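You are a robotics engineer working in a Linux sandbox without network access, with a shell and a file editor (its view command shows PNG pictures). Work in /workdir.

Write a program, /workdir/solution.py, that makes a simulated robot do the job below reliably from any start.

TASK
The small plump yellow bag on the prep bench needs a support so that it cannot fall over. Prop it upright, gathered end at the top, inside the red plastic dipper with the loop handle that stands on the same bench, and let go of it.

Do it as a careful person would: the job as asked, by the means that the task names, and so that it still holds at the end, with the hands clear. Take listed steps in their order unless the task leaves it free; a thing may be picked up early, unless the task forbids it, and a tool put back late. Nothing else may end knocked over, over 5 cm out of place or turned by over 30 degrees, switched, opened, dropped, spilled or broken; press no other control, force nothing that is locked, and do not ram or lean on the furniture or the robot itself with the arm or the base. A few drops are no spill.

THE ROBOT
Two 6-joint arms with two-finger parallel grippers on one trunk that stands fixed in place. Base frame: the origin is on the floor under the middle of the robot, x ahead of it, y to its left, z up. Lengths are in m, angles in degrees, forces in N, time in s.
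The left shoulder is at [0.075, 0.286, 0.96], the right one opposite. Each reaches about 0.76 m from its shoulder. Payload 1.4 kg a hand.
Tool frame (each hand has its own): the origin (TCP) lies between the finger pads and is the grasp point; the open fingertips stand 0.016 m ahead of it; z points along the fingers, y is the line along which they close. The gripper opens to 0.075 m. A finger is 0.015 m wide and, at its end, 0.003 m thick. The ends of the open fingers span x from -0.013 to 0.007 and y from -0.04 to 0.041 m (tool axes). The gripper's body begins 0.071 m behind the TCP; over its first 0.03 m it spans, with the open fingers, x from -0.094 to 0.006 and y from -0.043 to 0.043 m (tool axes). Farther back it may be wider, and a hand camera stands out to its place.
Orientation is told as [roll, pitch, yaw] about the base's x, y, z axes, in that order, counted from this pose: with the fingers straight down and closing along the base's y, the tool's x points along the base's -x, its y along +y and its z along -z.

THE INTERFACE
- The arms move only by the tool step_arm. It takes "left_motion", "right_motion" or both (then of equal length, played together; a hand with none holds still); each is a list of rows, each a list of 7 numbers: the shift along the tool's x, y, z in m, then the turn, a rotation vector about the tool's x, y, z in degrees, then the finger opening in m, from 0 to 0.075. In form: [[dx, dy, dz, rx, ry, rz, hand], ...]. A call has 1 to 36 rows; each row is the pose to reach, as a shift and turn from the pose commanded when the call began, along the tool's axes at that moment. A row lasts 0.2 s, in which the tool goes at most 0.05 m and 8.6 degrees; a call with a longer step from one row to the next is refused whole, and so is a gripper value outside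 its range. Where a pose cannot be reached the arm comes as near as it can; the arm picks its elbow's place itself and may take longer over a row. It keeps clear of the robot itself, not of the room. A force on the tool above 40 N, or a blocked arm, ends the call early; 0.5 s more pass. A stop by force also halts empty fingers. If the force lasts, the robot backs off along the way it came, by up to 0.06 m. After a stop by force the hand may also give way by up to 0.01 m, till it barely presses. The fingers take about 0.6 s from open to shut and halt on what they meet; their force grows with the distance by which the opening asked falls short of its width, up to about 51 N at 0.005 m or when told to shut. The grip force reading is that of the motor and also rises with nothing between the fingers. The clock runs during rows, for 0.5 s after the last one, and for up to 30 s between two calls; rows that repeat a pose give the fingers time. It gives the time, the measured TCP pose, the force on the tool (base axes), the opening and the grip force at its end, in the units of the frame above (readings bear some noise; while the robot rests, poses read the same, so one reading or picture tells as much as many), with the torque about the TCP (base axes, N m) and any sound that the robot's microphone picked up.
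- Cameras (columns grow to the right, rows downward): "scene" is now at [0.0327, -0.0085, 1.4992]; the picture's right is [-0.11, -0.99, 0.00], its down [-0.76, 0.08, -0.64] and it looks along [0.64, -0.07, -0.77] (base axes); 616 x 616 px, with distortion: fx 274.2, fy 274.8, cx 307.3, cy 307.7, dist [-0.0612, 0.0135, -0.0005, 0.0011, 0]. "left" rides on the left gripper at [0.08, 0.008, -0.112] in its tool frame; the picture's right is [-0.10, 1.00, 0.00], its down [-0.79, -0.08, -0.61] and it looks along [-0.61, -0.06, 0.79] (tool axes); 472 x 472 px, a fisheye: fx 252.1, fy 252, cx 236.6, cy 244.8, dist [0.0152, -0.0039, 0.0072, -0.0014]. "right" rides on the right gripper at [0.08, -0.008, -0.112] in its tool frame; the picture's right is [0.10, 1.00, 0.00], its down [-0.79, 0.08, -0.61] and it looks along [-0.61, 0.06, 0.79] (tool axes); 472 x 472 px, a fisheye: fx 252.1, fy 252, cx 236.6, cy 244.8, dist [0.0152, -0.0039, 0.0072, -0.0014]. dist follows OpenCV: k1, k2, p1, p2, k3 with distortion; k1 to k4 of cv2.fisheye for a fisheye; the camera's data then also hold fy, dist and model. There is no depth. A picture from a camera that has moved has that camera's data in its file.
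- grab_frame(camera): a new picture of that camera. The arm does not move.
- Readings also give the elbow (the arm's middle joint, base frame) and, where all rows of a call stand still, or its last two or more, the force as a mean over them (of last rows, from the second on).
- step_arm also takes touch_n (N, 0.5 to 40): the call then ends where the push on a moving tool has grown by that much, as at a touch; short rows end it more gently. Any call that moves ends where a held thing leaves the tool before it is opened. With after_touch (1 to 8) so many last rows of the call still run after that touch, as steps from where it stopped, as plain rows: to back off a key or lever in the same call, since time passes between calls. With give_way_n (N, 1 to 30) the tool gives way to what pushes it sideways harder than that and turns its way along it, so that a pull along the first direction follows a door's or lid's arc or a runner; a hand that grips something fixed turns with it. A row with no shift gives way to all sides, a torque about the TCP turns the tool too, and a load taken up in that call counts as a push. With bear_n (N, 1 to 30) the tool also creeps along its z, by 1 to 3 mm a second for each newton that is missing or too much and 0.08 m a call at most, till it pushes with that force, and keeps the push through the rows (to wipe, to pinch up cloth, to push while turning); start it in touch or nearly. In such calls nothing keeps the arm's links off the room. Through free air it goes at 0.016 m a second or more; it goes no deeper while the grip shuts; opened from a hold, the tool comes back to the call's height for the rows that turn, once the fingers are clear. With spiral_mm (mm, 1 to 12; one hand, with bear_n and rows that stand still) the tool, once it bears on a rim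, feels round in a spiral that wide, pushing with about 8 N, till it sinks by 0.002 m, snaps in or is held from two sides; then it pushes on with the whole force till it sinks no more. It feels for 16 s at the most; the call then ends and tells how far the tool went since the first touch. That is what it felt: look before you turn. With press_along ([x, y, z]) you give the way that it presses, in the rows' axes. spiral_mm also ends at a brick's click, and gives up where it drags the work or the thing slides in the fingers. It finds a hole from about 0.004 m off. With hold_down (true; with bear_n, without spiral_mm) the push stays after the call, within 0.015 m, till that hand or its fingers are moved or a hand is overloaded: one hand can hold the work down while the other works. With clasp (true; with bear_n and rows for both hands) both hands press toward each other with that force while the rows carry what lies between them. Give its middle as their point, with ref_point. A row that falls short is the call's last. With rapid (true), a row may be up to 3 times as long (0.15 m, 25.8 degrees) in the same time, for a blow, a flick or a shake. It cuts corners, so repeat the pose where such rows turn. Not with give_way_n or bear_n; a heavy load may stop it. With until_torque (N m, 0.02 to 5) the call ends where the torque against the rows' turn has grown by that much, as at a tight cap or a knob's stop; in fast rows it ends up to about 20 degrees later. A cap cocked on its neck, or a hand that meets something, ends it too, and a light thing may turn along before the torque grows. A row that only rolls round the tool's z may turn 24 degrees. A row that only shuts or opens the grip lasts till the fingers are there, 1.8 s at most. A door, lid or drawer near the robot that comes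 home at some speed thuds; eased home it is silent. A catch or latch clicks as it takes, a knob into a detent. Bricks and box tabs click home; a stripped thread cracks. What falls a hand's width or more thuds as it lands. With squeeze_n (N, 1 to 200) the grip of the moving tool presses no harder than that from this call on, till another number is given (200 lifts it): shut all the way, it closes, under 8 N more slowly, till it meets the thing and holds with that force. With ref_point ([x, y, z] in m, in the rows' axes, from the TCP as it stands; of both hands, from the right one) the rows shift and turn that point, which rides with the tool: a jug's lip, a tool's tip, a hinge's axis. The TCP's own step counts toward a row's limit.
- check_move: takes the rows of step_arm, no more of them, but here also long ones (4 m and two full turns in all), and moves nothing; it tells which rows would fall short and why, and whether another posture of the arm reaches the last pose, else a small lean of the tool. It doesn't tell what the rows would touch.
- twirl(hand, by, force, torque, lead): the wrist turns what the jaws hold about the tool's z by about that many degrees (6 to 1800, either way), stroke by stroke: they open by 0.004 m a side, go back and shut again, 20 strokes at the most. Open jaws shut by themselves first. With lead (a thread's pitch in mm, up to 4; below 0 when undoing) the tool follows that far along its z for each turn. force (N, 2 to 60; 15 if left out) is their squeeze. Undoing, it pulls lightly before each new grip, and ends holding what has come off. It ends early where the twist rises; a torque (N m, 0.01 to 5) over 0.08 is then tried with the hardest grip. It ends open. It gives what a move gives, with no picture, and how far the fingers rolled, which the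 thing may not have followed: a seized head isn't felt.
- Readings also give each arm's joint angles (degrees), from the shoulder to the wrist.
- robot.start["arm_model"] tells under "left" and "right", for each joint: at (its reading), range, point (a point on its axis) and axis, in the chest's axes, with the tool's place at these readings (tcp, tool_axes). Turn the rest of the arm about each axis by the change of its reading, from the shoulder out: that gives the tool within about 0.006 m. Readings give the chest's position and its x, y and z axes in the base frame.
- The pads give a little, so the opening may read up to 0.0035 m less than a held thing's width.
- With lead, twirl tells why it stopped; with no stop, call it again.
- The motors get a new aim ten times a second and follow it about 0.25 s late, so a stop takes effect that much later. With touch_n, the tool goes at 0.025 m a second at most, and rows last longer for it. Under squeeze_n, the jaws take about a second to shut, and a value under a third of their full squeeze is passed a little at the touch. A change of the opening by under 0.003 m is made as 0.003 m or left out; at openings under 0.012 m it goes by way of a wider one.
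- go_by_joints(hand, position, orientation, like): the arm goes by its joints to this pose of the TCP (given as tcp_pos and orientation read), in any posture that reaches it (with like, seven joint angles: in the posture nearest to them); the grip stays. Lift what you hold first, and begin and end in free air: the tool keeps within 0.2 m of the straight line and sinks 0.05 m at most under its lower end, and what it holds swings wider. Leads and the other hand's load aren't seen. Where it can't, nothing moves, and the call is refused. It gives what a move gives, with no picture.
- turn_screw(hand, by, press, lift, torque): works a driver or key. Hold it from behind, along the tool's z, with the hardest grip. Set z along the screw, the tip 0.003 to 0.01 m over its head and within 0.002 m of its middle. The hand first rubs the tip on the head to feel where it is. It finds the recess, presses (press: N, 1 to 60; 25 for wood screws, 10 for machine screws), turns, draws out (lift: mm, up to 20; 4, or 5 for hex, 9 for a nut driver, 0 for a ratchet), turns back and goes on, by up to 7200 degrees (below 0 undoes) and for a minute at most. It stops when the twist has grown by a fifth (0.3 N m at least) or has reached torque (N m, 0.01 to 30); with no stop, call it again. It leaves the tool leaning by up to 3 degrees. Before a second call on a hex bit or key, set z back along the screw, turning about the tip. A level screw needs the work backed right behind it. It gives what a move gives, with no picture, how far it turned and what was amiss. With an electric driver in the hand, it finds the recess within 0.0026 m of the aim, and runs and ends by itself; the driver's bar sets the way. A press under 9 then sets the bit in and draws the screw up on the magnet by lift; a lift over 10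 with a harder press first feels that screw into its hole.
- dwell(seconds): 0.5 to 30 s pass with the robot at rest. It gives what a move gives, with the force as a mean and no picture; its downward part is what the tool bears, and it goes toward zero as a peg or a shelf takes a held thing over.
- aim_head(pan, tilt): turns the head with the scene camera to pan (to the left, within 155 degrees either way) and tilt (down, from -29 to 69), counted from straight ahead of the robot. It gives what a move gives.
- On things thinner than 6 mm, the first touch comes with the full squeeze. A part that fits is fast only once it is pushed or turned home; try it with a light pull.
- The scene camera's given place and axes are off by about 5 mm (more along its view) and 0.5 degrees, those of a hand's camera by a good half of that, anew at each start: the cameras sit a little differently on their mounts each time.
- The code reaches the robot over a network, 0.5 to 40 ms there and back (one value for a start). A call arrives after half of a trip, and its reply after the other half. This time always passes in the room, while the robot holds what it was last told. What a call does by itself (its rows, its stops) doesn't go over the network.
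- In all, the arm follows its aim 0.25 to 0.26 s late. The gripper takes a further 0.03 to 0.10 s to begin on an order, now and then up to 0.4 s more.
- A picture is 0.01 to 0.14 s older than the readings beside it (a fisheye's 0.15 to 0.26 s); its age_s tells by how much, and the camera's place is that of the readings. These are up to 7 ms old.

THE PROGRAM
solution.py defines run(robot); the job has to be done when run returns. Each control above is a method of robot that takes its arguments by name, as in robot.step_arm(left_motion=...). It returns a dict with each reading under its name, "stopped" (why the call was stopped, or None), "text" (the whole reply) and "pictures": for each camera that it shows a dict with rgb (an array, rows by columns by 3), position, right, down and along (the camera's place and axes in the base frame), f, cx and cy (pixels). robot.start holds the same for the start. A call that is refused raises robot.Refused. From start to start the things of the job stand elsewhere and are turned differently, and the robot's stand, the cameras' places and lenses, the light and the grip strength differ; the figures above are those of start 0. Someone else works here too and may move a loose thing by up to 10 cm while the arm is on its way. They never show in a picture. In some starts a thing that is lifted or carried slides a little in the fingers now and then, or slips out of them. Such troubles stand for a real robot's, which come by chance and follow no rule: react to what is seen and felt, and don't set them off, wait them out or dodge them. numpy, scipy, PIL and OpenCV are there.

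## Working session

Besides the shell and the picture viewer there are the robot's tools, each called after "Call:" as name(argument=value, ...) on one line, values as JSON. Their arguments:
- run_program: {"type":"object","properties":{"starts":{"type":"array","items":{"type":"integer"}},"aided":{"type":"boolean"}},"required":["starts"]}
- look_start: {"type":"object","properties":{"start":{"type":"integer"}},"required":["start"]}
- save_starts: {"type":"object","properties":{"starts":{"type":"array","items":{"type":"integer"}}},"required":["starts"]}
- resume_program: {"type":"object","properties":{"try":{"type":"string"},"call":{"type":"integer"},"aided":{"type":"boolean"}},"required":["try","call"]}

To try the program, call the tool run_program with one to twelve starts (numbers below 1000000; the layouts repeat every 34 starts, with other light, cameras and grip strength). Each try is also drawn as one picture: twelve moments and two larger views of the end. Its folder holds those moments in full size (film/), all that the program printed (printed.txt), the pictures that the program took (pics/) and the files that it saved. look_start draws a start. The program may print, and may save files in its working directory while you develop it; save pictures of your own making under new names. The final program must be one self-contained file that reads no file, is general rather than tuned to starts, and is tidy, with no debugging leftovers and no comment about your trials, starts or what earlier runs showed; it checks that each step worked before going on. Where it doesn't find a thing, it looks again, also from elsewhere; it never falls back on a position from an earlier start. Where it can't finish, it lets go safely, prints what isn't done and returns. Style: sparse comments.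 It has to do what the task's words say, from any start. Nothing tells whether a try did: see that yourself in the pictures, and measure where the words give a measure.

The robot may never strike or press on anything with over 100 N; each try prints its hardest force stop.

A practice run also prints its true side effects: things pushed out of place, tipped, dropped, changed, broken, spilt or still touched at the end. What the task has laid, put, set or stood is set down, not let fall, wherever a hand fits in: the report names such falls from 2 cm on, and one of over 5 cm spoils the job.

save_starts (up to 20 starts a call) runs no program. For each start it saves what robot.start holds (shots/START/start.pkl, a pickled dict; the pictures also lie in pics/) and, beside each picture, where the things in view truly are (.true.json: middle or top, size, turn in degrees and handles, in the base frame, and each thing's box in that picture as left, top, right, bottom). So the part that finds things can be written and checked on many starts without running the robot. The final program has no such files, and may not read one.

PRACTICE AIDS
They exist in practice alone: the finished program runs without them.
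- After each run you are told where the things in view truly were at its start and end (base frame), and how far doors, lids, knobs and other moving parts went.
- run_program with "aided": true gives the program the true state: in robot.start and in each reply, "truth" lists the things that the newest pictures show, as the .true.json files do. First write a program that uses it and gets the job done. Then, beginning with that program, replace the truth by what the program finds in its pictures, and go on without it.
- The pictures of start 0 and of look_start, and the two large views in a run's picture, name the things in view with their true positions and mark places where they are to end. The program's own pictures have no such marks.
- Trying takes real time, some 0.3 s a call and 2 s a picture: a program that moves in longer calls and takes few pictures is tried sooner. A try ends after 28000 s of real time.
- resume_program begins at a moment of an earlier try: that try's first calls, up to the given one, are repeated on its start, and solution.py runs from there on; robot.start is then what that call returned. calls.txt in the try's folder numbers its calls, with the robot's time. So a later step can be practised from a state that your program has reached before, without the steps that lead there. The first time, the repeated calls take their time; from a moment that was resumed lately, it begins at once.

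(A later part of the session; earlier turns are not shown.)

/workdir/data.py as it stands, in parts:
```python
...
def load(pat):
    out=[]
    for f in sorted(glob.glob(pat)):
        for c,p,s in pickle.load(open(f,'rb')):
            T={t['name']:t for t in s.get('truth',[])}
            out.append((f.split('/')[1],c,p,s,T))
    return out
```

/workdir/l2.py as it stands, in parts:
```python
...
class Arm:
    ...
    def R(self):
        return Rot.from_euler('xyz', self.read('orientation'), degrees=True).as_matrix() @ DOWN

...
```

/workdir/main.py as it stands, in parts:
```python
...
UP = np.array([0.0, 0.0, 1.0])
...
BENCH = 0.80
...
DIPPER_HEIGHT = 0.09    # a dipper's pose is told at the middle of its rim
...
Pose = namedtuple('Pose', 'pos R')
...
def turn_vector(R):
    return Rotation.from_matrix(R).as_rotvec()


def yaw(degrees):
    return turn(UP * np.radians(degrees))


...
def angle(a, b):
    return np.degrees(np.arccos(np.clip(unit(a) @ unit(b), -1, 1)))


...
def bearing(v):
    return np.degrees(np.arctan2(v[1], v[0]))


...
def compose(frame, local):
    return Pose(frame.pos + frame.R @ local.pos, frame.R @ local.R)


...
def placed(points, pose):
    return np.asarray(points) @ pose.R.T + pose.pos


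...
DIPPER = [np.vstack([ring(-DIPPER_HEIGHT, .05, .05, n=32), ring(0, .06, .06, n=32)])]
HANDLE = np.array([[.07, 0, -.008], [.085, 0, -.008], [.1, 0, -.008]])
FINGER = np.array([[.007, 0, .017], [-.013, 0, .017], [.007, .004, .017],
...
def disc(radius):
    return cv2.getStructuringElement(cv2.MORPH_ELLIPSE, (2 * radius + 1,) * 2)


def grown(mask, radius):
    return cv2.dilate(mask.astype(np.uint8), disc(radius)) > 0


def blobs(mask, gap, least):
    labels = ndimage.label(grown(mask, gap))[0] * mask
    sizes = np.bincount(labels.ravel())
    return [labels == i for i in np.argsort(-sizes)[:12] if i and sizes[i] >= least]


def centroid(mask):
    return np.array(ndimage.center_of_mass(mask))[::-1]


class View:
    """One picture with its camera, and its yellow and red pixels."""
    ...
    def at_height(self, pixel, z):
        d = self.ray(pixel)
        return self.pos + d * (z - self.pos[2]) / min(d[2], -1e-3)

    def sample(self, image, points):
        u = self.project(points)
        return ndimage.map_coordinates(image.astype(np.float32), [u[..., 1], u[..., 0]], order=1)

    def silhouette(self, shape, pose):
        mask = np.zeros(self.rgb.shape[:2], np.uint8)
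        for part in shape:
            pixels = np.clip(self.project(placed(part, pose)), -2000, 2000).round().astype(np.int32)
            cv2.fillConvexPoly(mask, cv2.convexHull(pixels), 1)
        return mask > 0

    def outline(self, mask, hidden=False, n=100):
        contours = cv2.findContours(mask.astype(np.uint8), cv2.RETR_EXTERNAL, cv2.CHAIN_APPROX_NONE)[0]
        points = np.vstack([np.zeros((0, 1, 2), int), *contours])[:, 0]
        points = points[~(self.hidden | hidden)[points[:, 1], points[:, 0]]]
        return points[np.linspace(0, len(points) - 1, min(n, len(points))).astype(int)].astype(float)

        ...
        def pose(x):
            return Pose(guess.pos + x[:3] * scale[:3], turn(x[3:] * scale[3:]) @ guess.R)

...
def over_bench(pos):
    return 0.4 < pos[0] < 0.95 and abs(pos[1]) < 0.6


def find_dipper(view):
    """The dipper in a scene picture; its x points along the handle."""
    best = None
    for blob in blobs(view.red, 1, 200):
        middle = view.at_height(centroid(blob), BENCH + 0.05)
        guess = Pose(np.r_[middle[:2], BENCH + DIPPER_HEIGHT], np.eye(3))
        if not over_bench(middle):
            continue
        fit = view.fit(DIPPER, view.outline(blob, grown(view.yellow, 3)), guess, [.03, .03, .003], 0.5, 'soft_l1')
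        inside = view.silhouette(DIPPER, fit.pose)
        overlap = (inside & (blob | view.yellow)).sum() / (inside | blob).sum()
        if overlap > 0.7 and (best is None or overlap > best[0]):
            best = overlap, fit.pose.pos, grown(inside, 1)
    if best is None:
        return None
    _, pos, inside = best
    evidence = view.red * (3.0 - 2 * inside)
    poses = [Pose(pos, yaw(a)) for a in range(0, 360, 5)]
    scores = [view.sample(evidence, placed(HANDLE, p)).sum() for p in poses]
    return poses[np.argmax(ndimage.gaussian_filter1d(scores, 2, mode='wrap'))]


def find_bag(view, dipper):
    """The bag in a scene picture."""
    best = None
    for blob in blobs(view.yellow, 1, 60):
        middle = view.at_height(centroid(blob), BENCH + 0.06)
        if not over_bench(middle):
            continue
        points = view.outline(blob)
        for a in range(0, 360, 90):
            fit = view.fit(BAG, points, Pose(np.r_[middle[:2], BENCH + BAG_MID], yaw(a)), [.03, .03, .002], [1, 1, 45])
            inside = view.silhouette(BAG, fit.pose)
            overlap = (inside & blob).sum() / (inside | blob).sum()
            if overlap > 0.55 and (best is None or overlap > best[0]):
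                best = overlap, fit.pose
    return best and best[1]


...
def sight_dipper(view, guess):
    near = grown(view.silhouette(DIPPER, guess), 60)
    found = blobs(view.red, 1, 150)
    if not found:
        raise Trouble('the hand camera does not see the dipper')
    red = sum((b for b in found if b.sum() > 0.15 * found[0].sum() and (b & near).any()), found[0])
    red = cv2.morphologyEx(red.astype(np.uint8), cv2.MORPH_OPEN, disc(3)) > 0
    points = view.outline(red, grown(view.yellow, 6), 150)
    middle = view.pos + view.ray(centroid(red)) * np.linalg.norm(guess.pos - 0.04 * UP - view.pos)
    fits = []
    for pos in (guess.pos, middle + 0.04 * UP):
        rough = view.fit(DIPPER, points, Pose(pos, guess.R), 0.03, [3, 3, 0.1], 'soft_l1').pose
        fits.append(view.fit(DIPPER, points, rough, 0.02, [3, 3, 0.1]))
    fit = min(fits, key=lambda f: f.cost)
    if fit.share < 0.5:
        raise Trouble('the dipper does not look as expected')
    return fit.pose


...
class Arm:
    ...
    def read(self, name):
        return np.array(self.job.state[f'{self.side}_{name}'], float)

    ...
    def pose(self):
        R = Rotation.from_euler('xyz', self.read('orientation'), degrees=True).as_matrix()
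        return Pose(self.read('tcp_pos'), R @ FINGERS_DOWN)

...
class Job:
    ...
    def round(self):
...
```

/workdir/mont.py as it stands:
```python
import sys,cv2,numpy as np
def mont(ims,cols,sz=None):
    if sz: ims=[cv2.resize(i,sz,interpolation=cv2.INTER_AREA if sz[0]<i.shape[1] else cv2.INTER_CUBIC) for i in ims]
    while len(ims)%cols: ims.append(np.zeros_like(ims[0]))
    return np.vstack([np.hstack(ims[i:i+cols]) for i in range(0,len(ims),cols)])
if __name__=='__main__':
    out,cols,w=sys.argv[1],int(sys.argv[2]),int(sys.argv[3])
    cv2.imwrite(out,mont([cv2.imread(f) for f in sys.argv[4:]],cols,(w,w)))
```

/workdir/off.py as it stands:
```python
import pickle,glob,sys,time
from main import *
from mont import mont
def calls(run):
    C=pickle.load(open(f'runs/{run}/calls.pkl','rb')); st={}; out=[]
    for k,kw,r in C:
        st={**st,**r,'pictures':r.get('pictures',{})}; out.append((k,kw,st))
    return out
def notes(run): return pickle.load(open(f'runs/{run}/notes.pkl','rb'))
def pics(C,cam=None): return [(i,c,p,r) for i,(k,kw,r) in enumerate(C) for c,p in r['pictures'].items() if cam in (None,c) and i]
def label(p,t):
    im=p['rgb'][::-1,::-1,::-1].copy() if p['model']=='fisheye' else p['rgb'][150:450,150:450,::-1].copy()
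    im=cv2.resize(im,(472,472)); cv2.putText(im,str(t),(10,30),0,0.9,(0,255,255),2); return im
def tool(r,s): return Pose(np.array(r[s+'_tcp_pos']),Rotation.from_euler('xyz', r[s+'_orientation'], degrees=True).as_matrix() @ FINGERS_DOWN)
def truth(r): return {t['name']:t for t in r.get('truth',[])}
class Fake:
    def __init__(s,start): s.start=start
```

View /workdir/start0/pics/000_scene.png

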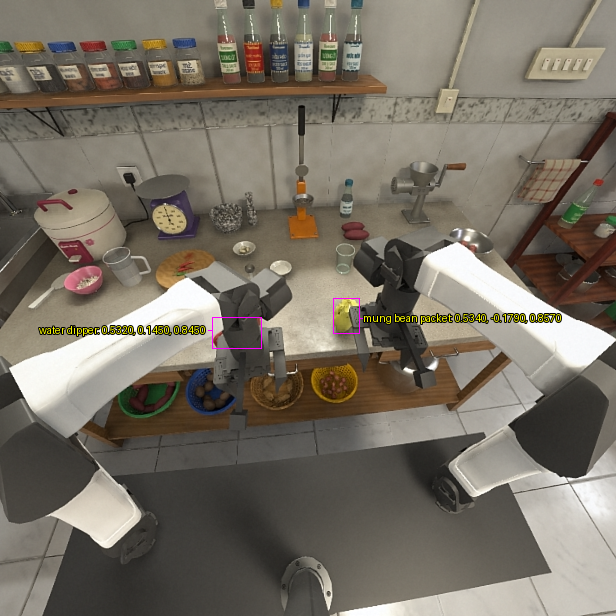

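View /workdir/v/m1.png

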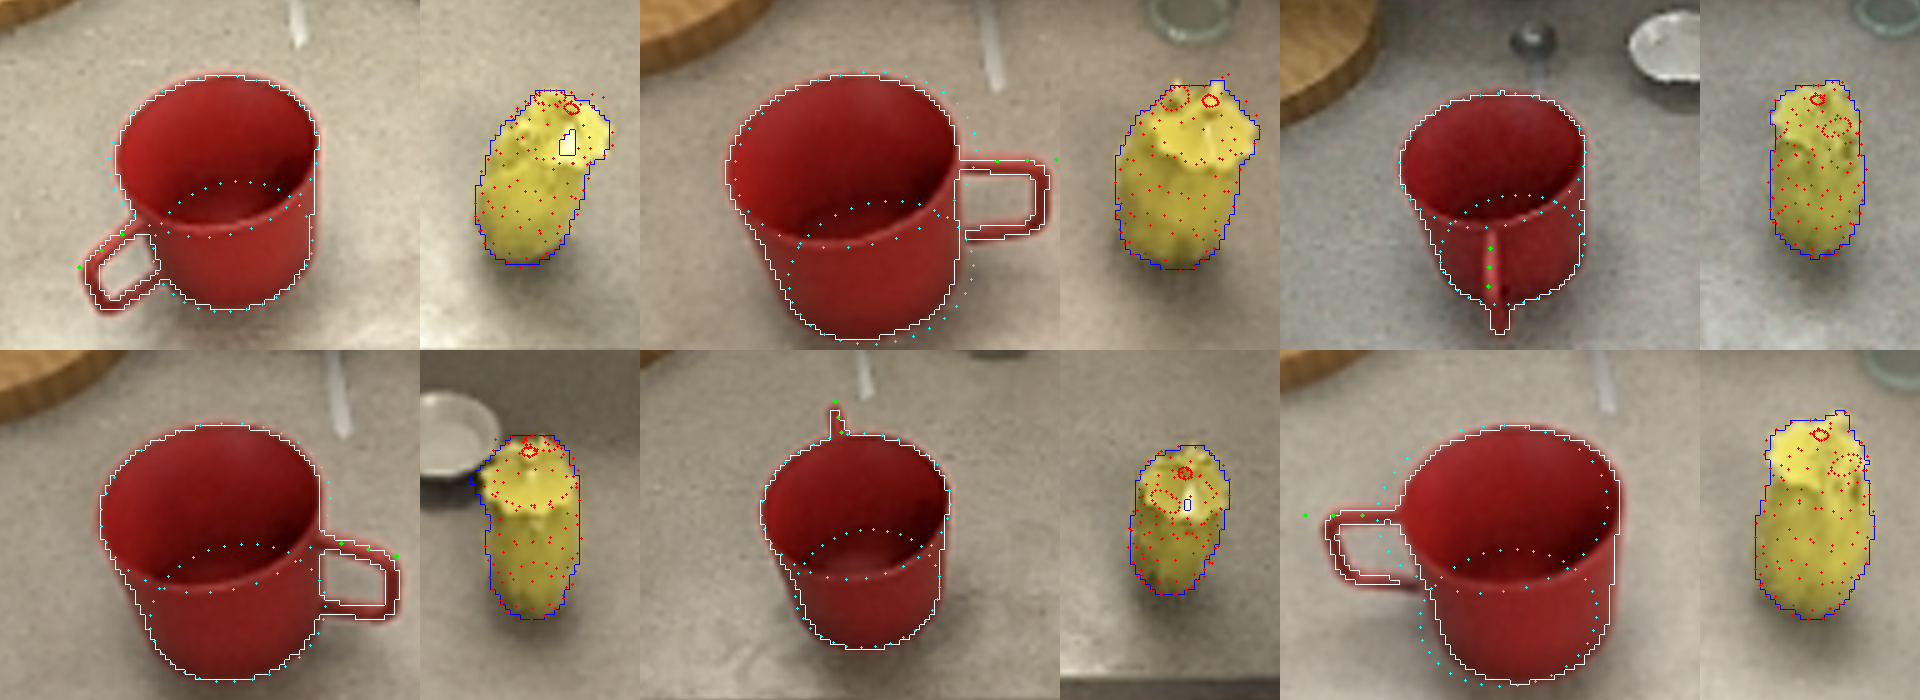

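```bash
cd /workdir && sed -n 398,425p main.py
```

```text
    @property
    def pose(self):
        R = Rotation.from_euler('xyz', self.read('orientation'), degrees=True).as_matrix()
        return Pose(self.read('tcp_pos'), R @ FINGERS_DOWN)

    @property
    def q(self):
        q = np.radians(self.read('joint angles'))[self.kin.joints]
        refined = self.kin.inverse(self.pose, q)
        return q if refined is None else refined

    def outward(self, pos):
        return bearing(pos - self.base)

    def reaches(self, *poses, spare=12):
        """Whether the poses can be taken with so many degrees left in every joint."""
        q = self.kin.at
        for pose in poses:
            q = self.kin.inverse(pose, q)
            if q is None or np.degrees(np.abs(self.kin.range - q[:, None]).min()) < spare:
                return False
        return True

    def within_reach(self, pose):
        """The pose, leaning a little further if the arm would else be stretched."""
        for extra in range(0, 13, 2):
            leaned = Pose(pose.pos, pose.R @ turn([0, -np.radians(extra), 0]))
```

```bash
cd /workdir && python - <<'E'
s=open('main.py').read()
old=s[s.index('def find_dipper'):s.index('def find_bag')]
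new='''def find_dipper(view):
    """The dipper in a scene picture; its x points along the handle."""
    best = None
    for blob in blobs(view.red, 1, 200):
        body = opened(blob | (view.yellow & grown(blob, 12)), 3) & blob
        if not body.any():
            continue
        middle = view.at_height(centroid(body), BENCH + 0.05)
        if not over_bench(middle):
            continue
        guess = Pose(np.r_[middle[:2], BENCH + DIPPER_HEIGHT], np.eye(3))
        points = view.outline(body, grown(view.yellow, 3))
        rough = view.fit(DIPPER, points, guess, [.03, .03, .003], 0.5, 'soft_l1').pose
        fit = view.fit(DIPPER, points, Pose(np.r_[rough.pos[:2], guess.pos[2]], guess.R), [.03, .03, .003], 0.5)
        inside = view.silhouette(DIPPER, fit.pose)
        overlap = (inside & (blob | view.yellow)).sum() / (inside | blob).sum()
        if overlap > 0.7 and (best is None or overlap > best[0]):
            best = overlap, fit.pose.pos, grown(inside, 2)
    if best is None:
        return None
    _, pos, inside = best
    evidence = cv2.GaussianBlur(grown(view.red, 1) * np.where(inside, 0.4, 1.0), (0, 0), 1)
    poses = [Pose(pos, yaw(a)) for a in range(0, 360, 5)]
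    scores = [view.sample(evidence, placed(HANDLE, p)).sum() for p in poses]
    return poses[np.argmax(ndimage.gaussian_filter1d(scores, 1, mode='wrap'))]


'''
s=s.replace(old,new)
s=s.replace('''def blobs(mask''','''def opened(mask, radius):
    return cv2.morphologyEx(mask.astype(np.uint8), cv2.MORPH_OPEN, disc(radius)) > 0


def blobs(mask''')
s=s.replace("red = cv2.morphologyEx(red.astype(np.uint8), cv2.MORPH_OPEN, disc(3)) > 0","red = opened(red, 3)")
s=s.replace("HANDLE = np.array([[.07, 0, -.008], [.085, 0, -.008], [.1, 0, -.008]])","HANDLE = np.array([[.07, 0, -.01], [.085, 0, -.01], [.1, 0, -.012], [.103, 0, -.035], [.1, 0, -.058], [.08, 0, -.06]])")
open('main.py','w').write(s)
E
cat > t8.py <<'E'
from off import *
for f in sorted(glob.glob('runs/003*/log.pkl')):
    L=pickle.load(open(f,'rb')); c,p,s=L[0]; T=truth(s); v=View(p); t0=time.time()
    d=find_dipper(v); b=find_bag(v,d); tb=T['mung bean packet']; td=[t for _,_,s2 in L for t in s2['truth'] if t['name']=='dipper'][0]
    print(f[5:16],((b.pos-tb['centre'])*1000).round()[:2],((d.pos-td.get('top',td.get('centre')))*1000).round(),round((bearing(d.R[:,0])-td['yaw']+180)%360-180),round(time.time()-t0,2))
E
python t8.py
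```

```text
003_start0/ [-6.  6.] [-5.  7. 76.] 2 0.1
003_start1/ [24.  4.] [14.  9. 94.] -3 0.09
003_start10 [0. 2.] [-1.  5. 87.] 0 0.09
003_start11 [ 9. -3.] [ 4. -1. 84.] 2 0.12
003_start12 [-3.  1.] [-1.  3. 88.] 2 0.12
003_start14 [-4.  7.] [ 6.  9. 86.] 0 0.11
003_start17 [ 5. -2.] [ 9. -1. 78.] 3 0.11
003_start2/ [ 4. -2.] [-5.  1. 87.] 2 0.1
003_start5/ [ 7. -7.] [ 4. -3. 90.] -1 0.1
003_start7/ [9. 3.] [ 8.  4. 79.] 3 0.1
```

```bash
cd /workdir && cat main.py dbg.py > solution.py
```

```text
(no output)
```

Call:
run_program(starts=[0,12], aided=true)

```text
start 0: the program ran to its end; ended at 57 s after 55 calls; force stops 0; side effects: none; picture: runs/005_start0/film.png
truly, at the start (base frame, m): mung bean packet middle [0.534, -0.179, 0.857], turned -66.0 degrees; water dipper middle [0.532, 0.145, 0.845], turned 138.0 degrees
truly, at the end (base frame, m): mung bean packet middle [0.57, 0.128, 0.861], turned -36.0 degrees; dipper top [0.551, 0.128, 0.804], turned 138.0 degrees; water dipper middle [0.533, 0.144, 0.845], turned 138.0 degrees
truly, parts that move: spoon drawer slides from 0 (shut) to 315 (open) mm: 0 at the start, 0 to 0 on the way, 0 at the end; utensil drawer slides from 0 (shut) to 315 (open) mm: 0 at the start, 0 to 0 on the way, 0 at the end
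plan left [-45.273  50.      0.071] 6 4 None
47.5 the dipper does not look as expected

start 12: the program ran to its end; ended at 51 s after 56 calls; force stops 0; side effects: none; picture: runs/005_start12/film.png
truly, at the start (base frame, m): mung bean packet middle [0.536, -0.18, 0.857], turned 177.0 degrees; water dipper middle [0.564, 0.092, 0.845], turned 13.0 degrees
truly, at the end (base frame, m): mung bean packet middle [0.537, 0.091, 0.861], turned -106.0 degrees; dipper top [0.544, 0.089, 0.804], turned 15.0 degrees; water dipper middle [0.566, 0.095, 0.845], turned 15.0 degrees
truly, parts that move: spoon drawer slides from 0 (shut) to 315 (open) mm: 0 at the start, 0 to 0 on the way, 0 at the end; utensil drawer slides from 0 (shut) to 315 (open) mm: 0 at the start, 0 to 0 on the way, 0 at the end
plan right [14.324 45.     0.066] 9 0 None
41.2 the hand camera does not see the bag
```

View /workdir/runs/005_start0/film.png

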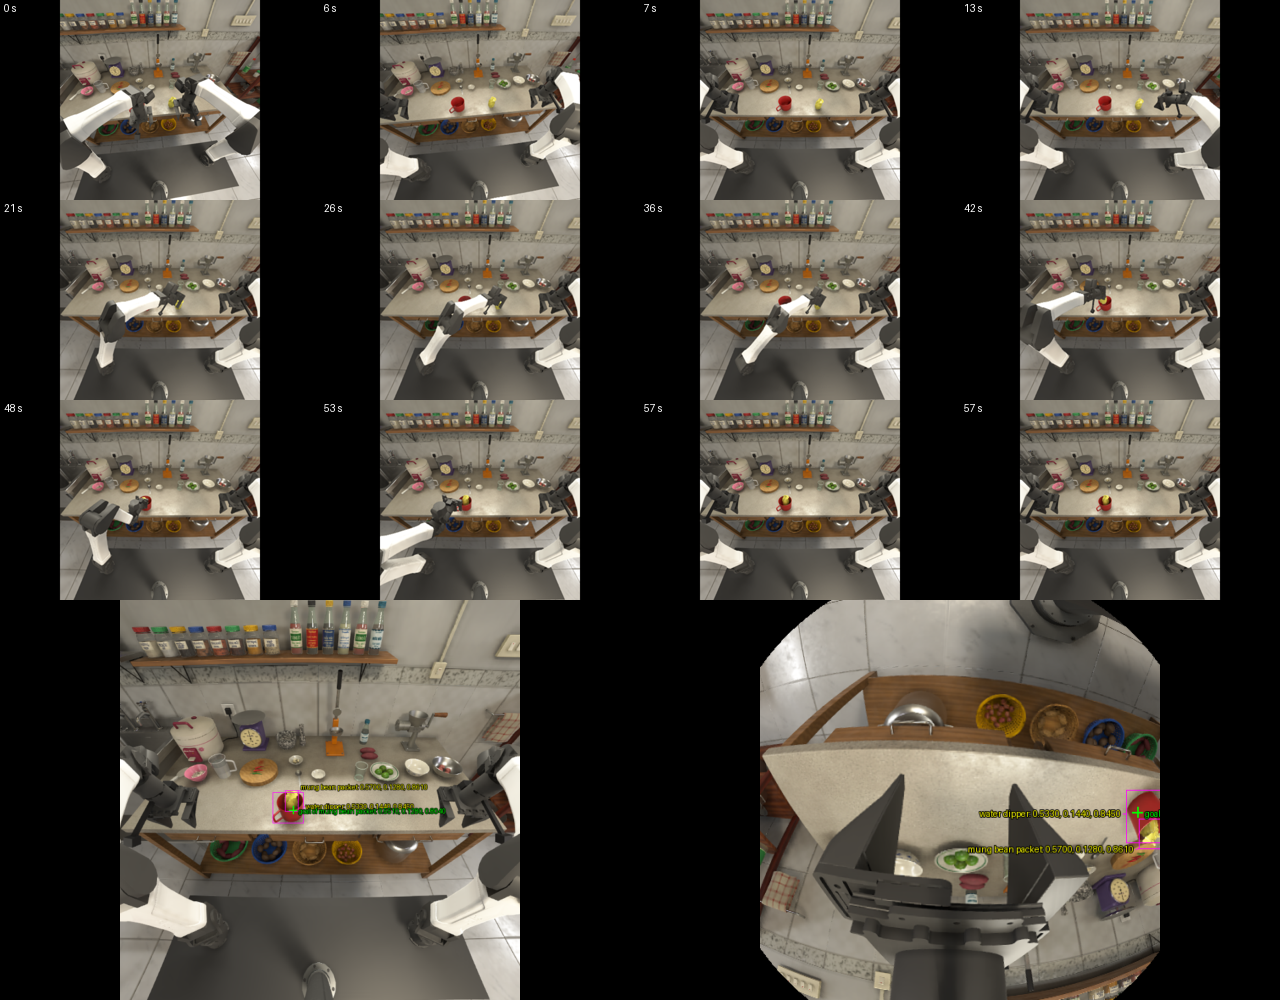

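```bash
cd /workdir && cat > show.py <<'E'
from off import *
run=sys.argv[1]; C=calls(run); N=notes(run)
lo=int(sys.argv[2]) if len(sys.argv)>2 else 0; hi=int(sys.argv[3]) if len(sys.argv)>3 else 9999
def fp(p):
    if p is None or isinstance(p,str): return str(p)
    pos,R=p; return f'{(np.array(pos)*1000).round().astype(int)} yaw {bearing(R[:,0]):.0f} tilt {angle(R[:,2],UP):.1f}'
for name,n0,n1,a,out,ex in N:
    if not lo<=n1<=hi: continue
    r=C[n1][2]
    if name=='move':
        g=Pose(*a[1]); t=tool(r,a[0]); T=truth(r)
        print(n1,f"t{r['t']:.0f} move {a[0][0]} goal {(g.pos*1000).round().astype(int)} h{bearing(g.R[:,2]):.0f} l{angle(g.R[:,2],-UP):.0f} err {((t.pos-g.pos)*1000).round(1)} {np.degrees(np.linalg.norm(turn_vector(t.R@g.R.T))):.1f}deg F {r[a[0]+'_wrist_force']} op {r[a[0]+'_opening']} g {r[a[0]+'_grasp_force']}",out or '')
    elif name in('sight_bag','find_bag','sight_dipper','find_dipper'):
        T=truth(r).get('mung bean packet' if 'bag' in name else 'dipper')
        print(n1,name,fp(out),'| true',T and (T.get('centre',T.get('top')),T['yaw'],T.get('tilt')))
    elif name=='check_hold':
        h=ex and Pose(*ex); T=truth(r).get('mung bean packet')
        print(n1,name,out or '',h and ((h.pos*1000).round(),round(angle(h.R[:,2],-np.eye(3)[2]),1), fp(compose(tool(r,a[1]),h))),'| true',T and (T['centre'],T['yaw'],T.get('tilt')))
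    elif name=='mount_error': print(n1,name,(out*1000).round(1))
    else: print(n1,name,out)
E
python show.py 005_start0; python - <<'E'
from off import *
C=calls('005_start0')
cv2.imwrite('v/m1.png',mont([label(p,i) for i,c,p,r in pics(C)][2:],6,(320,320)))
E
```

```text
1 t3 move l goal [ 330  430 1040] h0 l10 err [-1.9 -0.7 -0.8] 0.4deg F [-1.8, -2.2, -1.2] op 0.0749 g 0.0 
2 mount_error [2.1 0.6 0.9]
3 t6 move r goal [ 330 -430 1040] h0 l10 err [ 0.8 -0.5 -1.5] 0.2deg F [-3.6, 0.9, -2.1] op 0.0749 g 0.1 
4 mount_error [-1.5  1.8  1.5]
6 find_dipper [545 136 881] yaw 140 tilt 0.0 | true ([0.55, 0.129, 0.804], 138.0, None)
6 find_bag [ 528 -172  850] yaw -155 tilt 8.9 | true ([0.534, -0.179, 0.857], -66.0, 0)
7 t10 move r goal [ 432 -199  950] h15 l52 err [-2.5  2.   0.3] 0.6deg F [0.6, -1.2, 1.7] op 0.0749 g 0.0 
8 sight_bag [ 535 -175  847] yaw -42 tilt 8.3 | true ([0.534, -0.179, 0.857], -66.0, 0)
9 t12 move r goal [ 464 -246  947] h45 l52 err [ 0.5 -0.3  0.4] 0.4deg F [-5.6, 1.6, -1.8] op 0.0749 g 0.1 
10 sight_bag [ 540 -178  843] yaw -52 tilt 1.8 | true ([0.534, -0.179, 0.857], -66.0, 0)
11 t13 move r goal [ 426 -285 1000] h45 l52 err [ 0.6 -0.4  0.2] 0.3deg F [-0.9, 2.1, -3.0] op 0.0749 g 0.0 
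12 t16 move r goal [ 330 -430 1040] h0 l10 err [-0.4  0.5 -0.7] 0.6deg F [-4.7, 4.0, -4.4] op 0.0749 g 0.0 
13 t21 move l goal [ 469 -113  972] h-45 l50 err [-2.7  1.5 -1.3] 0.4deg F [-5.1, 6.9, -1.1] op 0.0749 g 0.0 
14 sight_bag [ 530 -170  846] yaw -50 tilt 7.3 | true ([0.534, -0.179, 0.857], -66.0, 0)
15 t23 move l goal [ 493 -134  918] h-45 l47 err [ 0.6 -0.6  2.6] 0.2deg F [-6.5, 5.7, -0.4] op 0.0749 g 0.1 
16 sight_bag [ 535 -166  847] yaw -45 tilt 7.4 | true ([0.534, -0.179, 0.857], -66.0, 0)
17 t24 move l goal [ 498 -130  919] h-45 l47 err [ 0.3 -1.   0.6] 0.3deg F [-2.3, 1.9, 0.4] op 0.0749 g 0.0 
18 sight_bag [ 536 -166  847] yaw -46 tilt 6.9 | true ([0.534, -0.179, 0.857], -66.0, 0)
19 sight_bag [ 535 -167  847] yaw -46 tilt 7.7 | true ([0.534, -0.179, 0.857], -66.0, 0)
20 t25 move l goal [ 514 -145  897] h-45 l48 err [-0.7 -1.3  0.8] 0.1deg F [3.1, -3.2, 1.0] op 0.0749 g 0.1 
21 sight_bag [ 539 -172  848] yaw -47 tilt 6.7 | true ([0.534, -0.179, 0.857], -66.0, 0)
22 t26 move l goal [ 517 -149  898] h-46 l49 err [-0.1 -0.4  0.7] 0.3deg F [-7.6, 5.8, 0.8] op 0.0749 g 0.0 
23 sight_bag [ 538 -168  845] yaw -46 tilt 5.7 | true ([0.534, -0.179, 0.857], -66.0, 0)
24 t27 move l goal [ 516 -145  896] h-45 l48 err [ 1.5  0.1 -0.4] 0.2deg F [0.7, -1.9, 0.9] op 0.0749 g 0.1 
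25 sight_bag [ 540 -172  839] yaw -71 tilt 2.0 | true ([0.534, -0.179, 0.857], -66.0, 0)
26 t28 move l goal [ 516 -145  888] h-46 l51 err [ -3.6   1.7 -12.2] 1.5deg F [7.4, -6.8, -1.4] op 0.0749 g 0.0 
27 sight_bag [ 541 -173  839] yaw -73 tilt 3.3 | true ([0.534, -0.179, 0.857], -66.0, 0)
28 t29 move l goal [ 531 -162  873] h-46 l51 err [ 1.3 -1.5 10.8] 1.1deg F [-7.0, 6.9, 0.3] op 0.0749 g 0.0 
29 sight_bag [ 542 -172  839] yaw -71 tilt 4.2 | true ([0.534, -0.179, 0.857], -66.0, 0)
30 t30 move l goal [ 533 -162  872] h-46 l51 err [ 0.7 -0.5  3.6] 0.2deg F [-4.7, 4.3, 0.1] op 0.0749 g 0.0 
31 sight_bag [ 543 -173  841] yaw -71 tilt 4.2 | true ([0.534, -0.179, 0.857], -66.0, 0)
32 sight_bag [ 543 -173  841] yaw -71 tilt 3.9 | true ([0.534, -0.179, 0.857], -66.0, 0)
33 t31 move l goal [ 544 -174  862] h-46 l51 err [-0.5  0.1 -0.6] 0.5deg F [-9.7, 9.9, -0.6] op 0.0749 g 0.1 
34 sight_bag [ 543 -176  842] yaw -71 tilt 5.6 | true ([0.534, -0.179, 0.857], -66.0, 0)
36 check_hold  (array([14., -1., 12.]), np.float64(57.3), '[ 546 -176  843] yaw -69 tilt 11.0') | true ([0.537, -0.177, 0.86], -64.0, 8)
37 t36 move l goal [ 546 -174  887] h-45 l52 err [ -9.2   4.4 -20. ] 3.6deg F [-5.6, 4.5, -1.6] op 0.0523 g 15.1 
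38 check_hold  (array([13., -2., 14.]), np.float64(56.0), '[ 537 -173  848] yaw -69 tilt 12.7') | true ([0.534, -0.171, 0.862], -63.0, 9)
38 take 0.8618
39 t39 move l goal [ 526 -159  977] h-46 l52 err [-0.3  6.  -4.3] 0.6deg F [11.3, -10.0, 1.1] op 0.0523 g 15.0 
40 check_hold  (array([13., -2., 14.]), np.float64(56.2), '[ 527 -158  954] yaw -72 tilt 11.3') | true ([0.519, -0.157, 0.968], -63.0, 9)
41 t42 move l goal [526 142 977] h-19 l52 err [ -0.6  -0.3 -10.1] 1.7deg F [4.8, -2.2, -0.7] op 0.0523 g 14.3 
42 sight_dipper [554 133 877] yaw 140 tilt 5.3 | true None
42 check_hold  (array([12., -2., 15.]), np.float64(56.1), '[528 137 948] yaw -44 tilt 13.4') | true ([0.518, 0.138, 0.967], -36.0, 11)
43 t44 move l goal [559 129 964] h-11 l51 err [-0.9 -0.1  4. ] 0.7deg F [-6.5, 3.2, -4.0] op 0.0523 g 14.8 
44 sight_dipper [554 135 879] yaw 140 tilt 3.8 | true None
44 check_hold  (array([11., -2., 16.]), np.float64(55.9), '[564 129 949] yaw -49 tilt 4.6') | true ([0.552, 0.128, 0.968], -37.0, 3)
45 sight_dipper [552 134 879] yaw 140 tilt 4.1 | true None
45 check_hold  (array([11., -2., 16.]), np.float64(55.3), '[564 129 949] yaw -50 tilt 3.9') | true ([0.552, 0.128, 0.968], -37.0, 3)
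46 t46 move l goal [552 133 912] h-11 l51 err [ 2.4 -2.3  0.5] 0.5deg F [0.9, -1.2, 1.4] op 0.0523 g 14.8 
47 sight_dipper [555 134 878] yaw 140 tilt 4.0 | true None
47 check_hold  (array([-7.,  1., 21.]), np.float64(81.2), '[575 126 904] yaw -56 tilt 30.3') | true ([0.547, 0.128, 0.913], -37.0, 2)
48 t48 move l goal [538 138 890] h-14 l77 err [ 2.6 -0.7 -4.6] 0.5deg F [0.2, -0.9, 2.3] op 0.0523 g 15.0 
49 sight_dipper EXC the dipper does not look as expected | true ([0.55, 0.129, 0.804], 138.0, None)
51 t51 move l goal [505 146 925] h-14 l79 err [ 3.8 -0.8 10.3] 2.0deg F [3.4, -0.5, -2.9] op 0.0702 g 0.1 
52 let_go None
53 t53 move l goal [ 442  162 1000] h-14 l80 err [2.  0.3 2.9] 0.5deg F [3.2, -1.1, -0.9] op 0.0749 g 0.0 
54 t57 move l goal [ 330  430 1040] h0 l10 err [-1.7 -1.3 -2.2] 0.8deg F [-3.5, -3.5, -4.3] op 0.0749 g 0.0 
```

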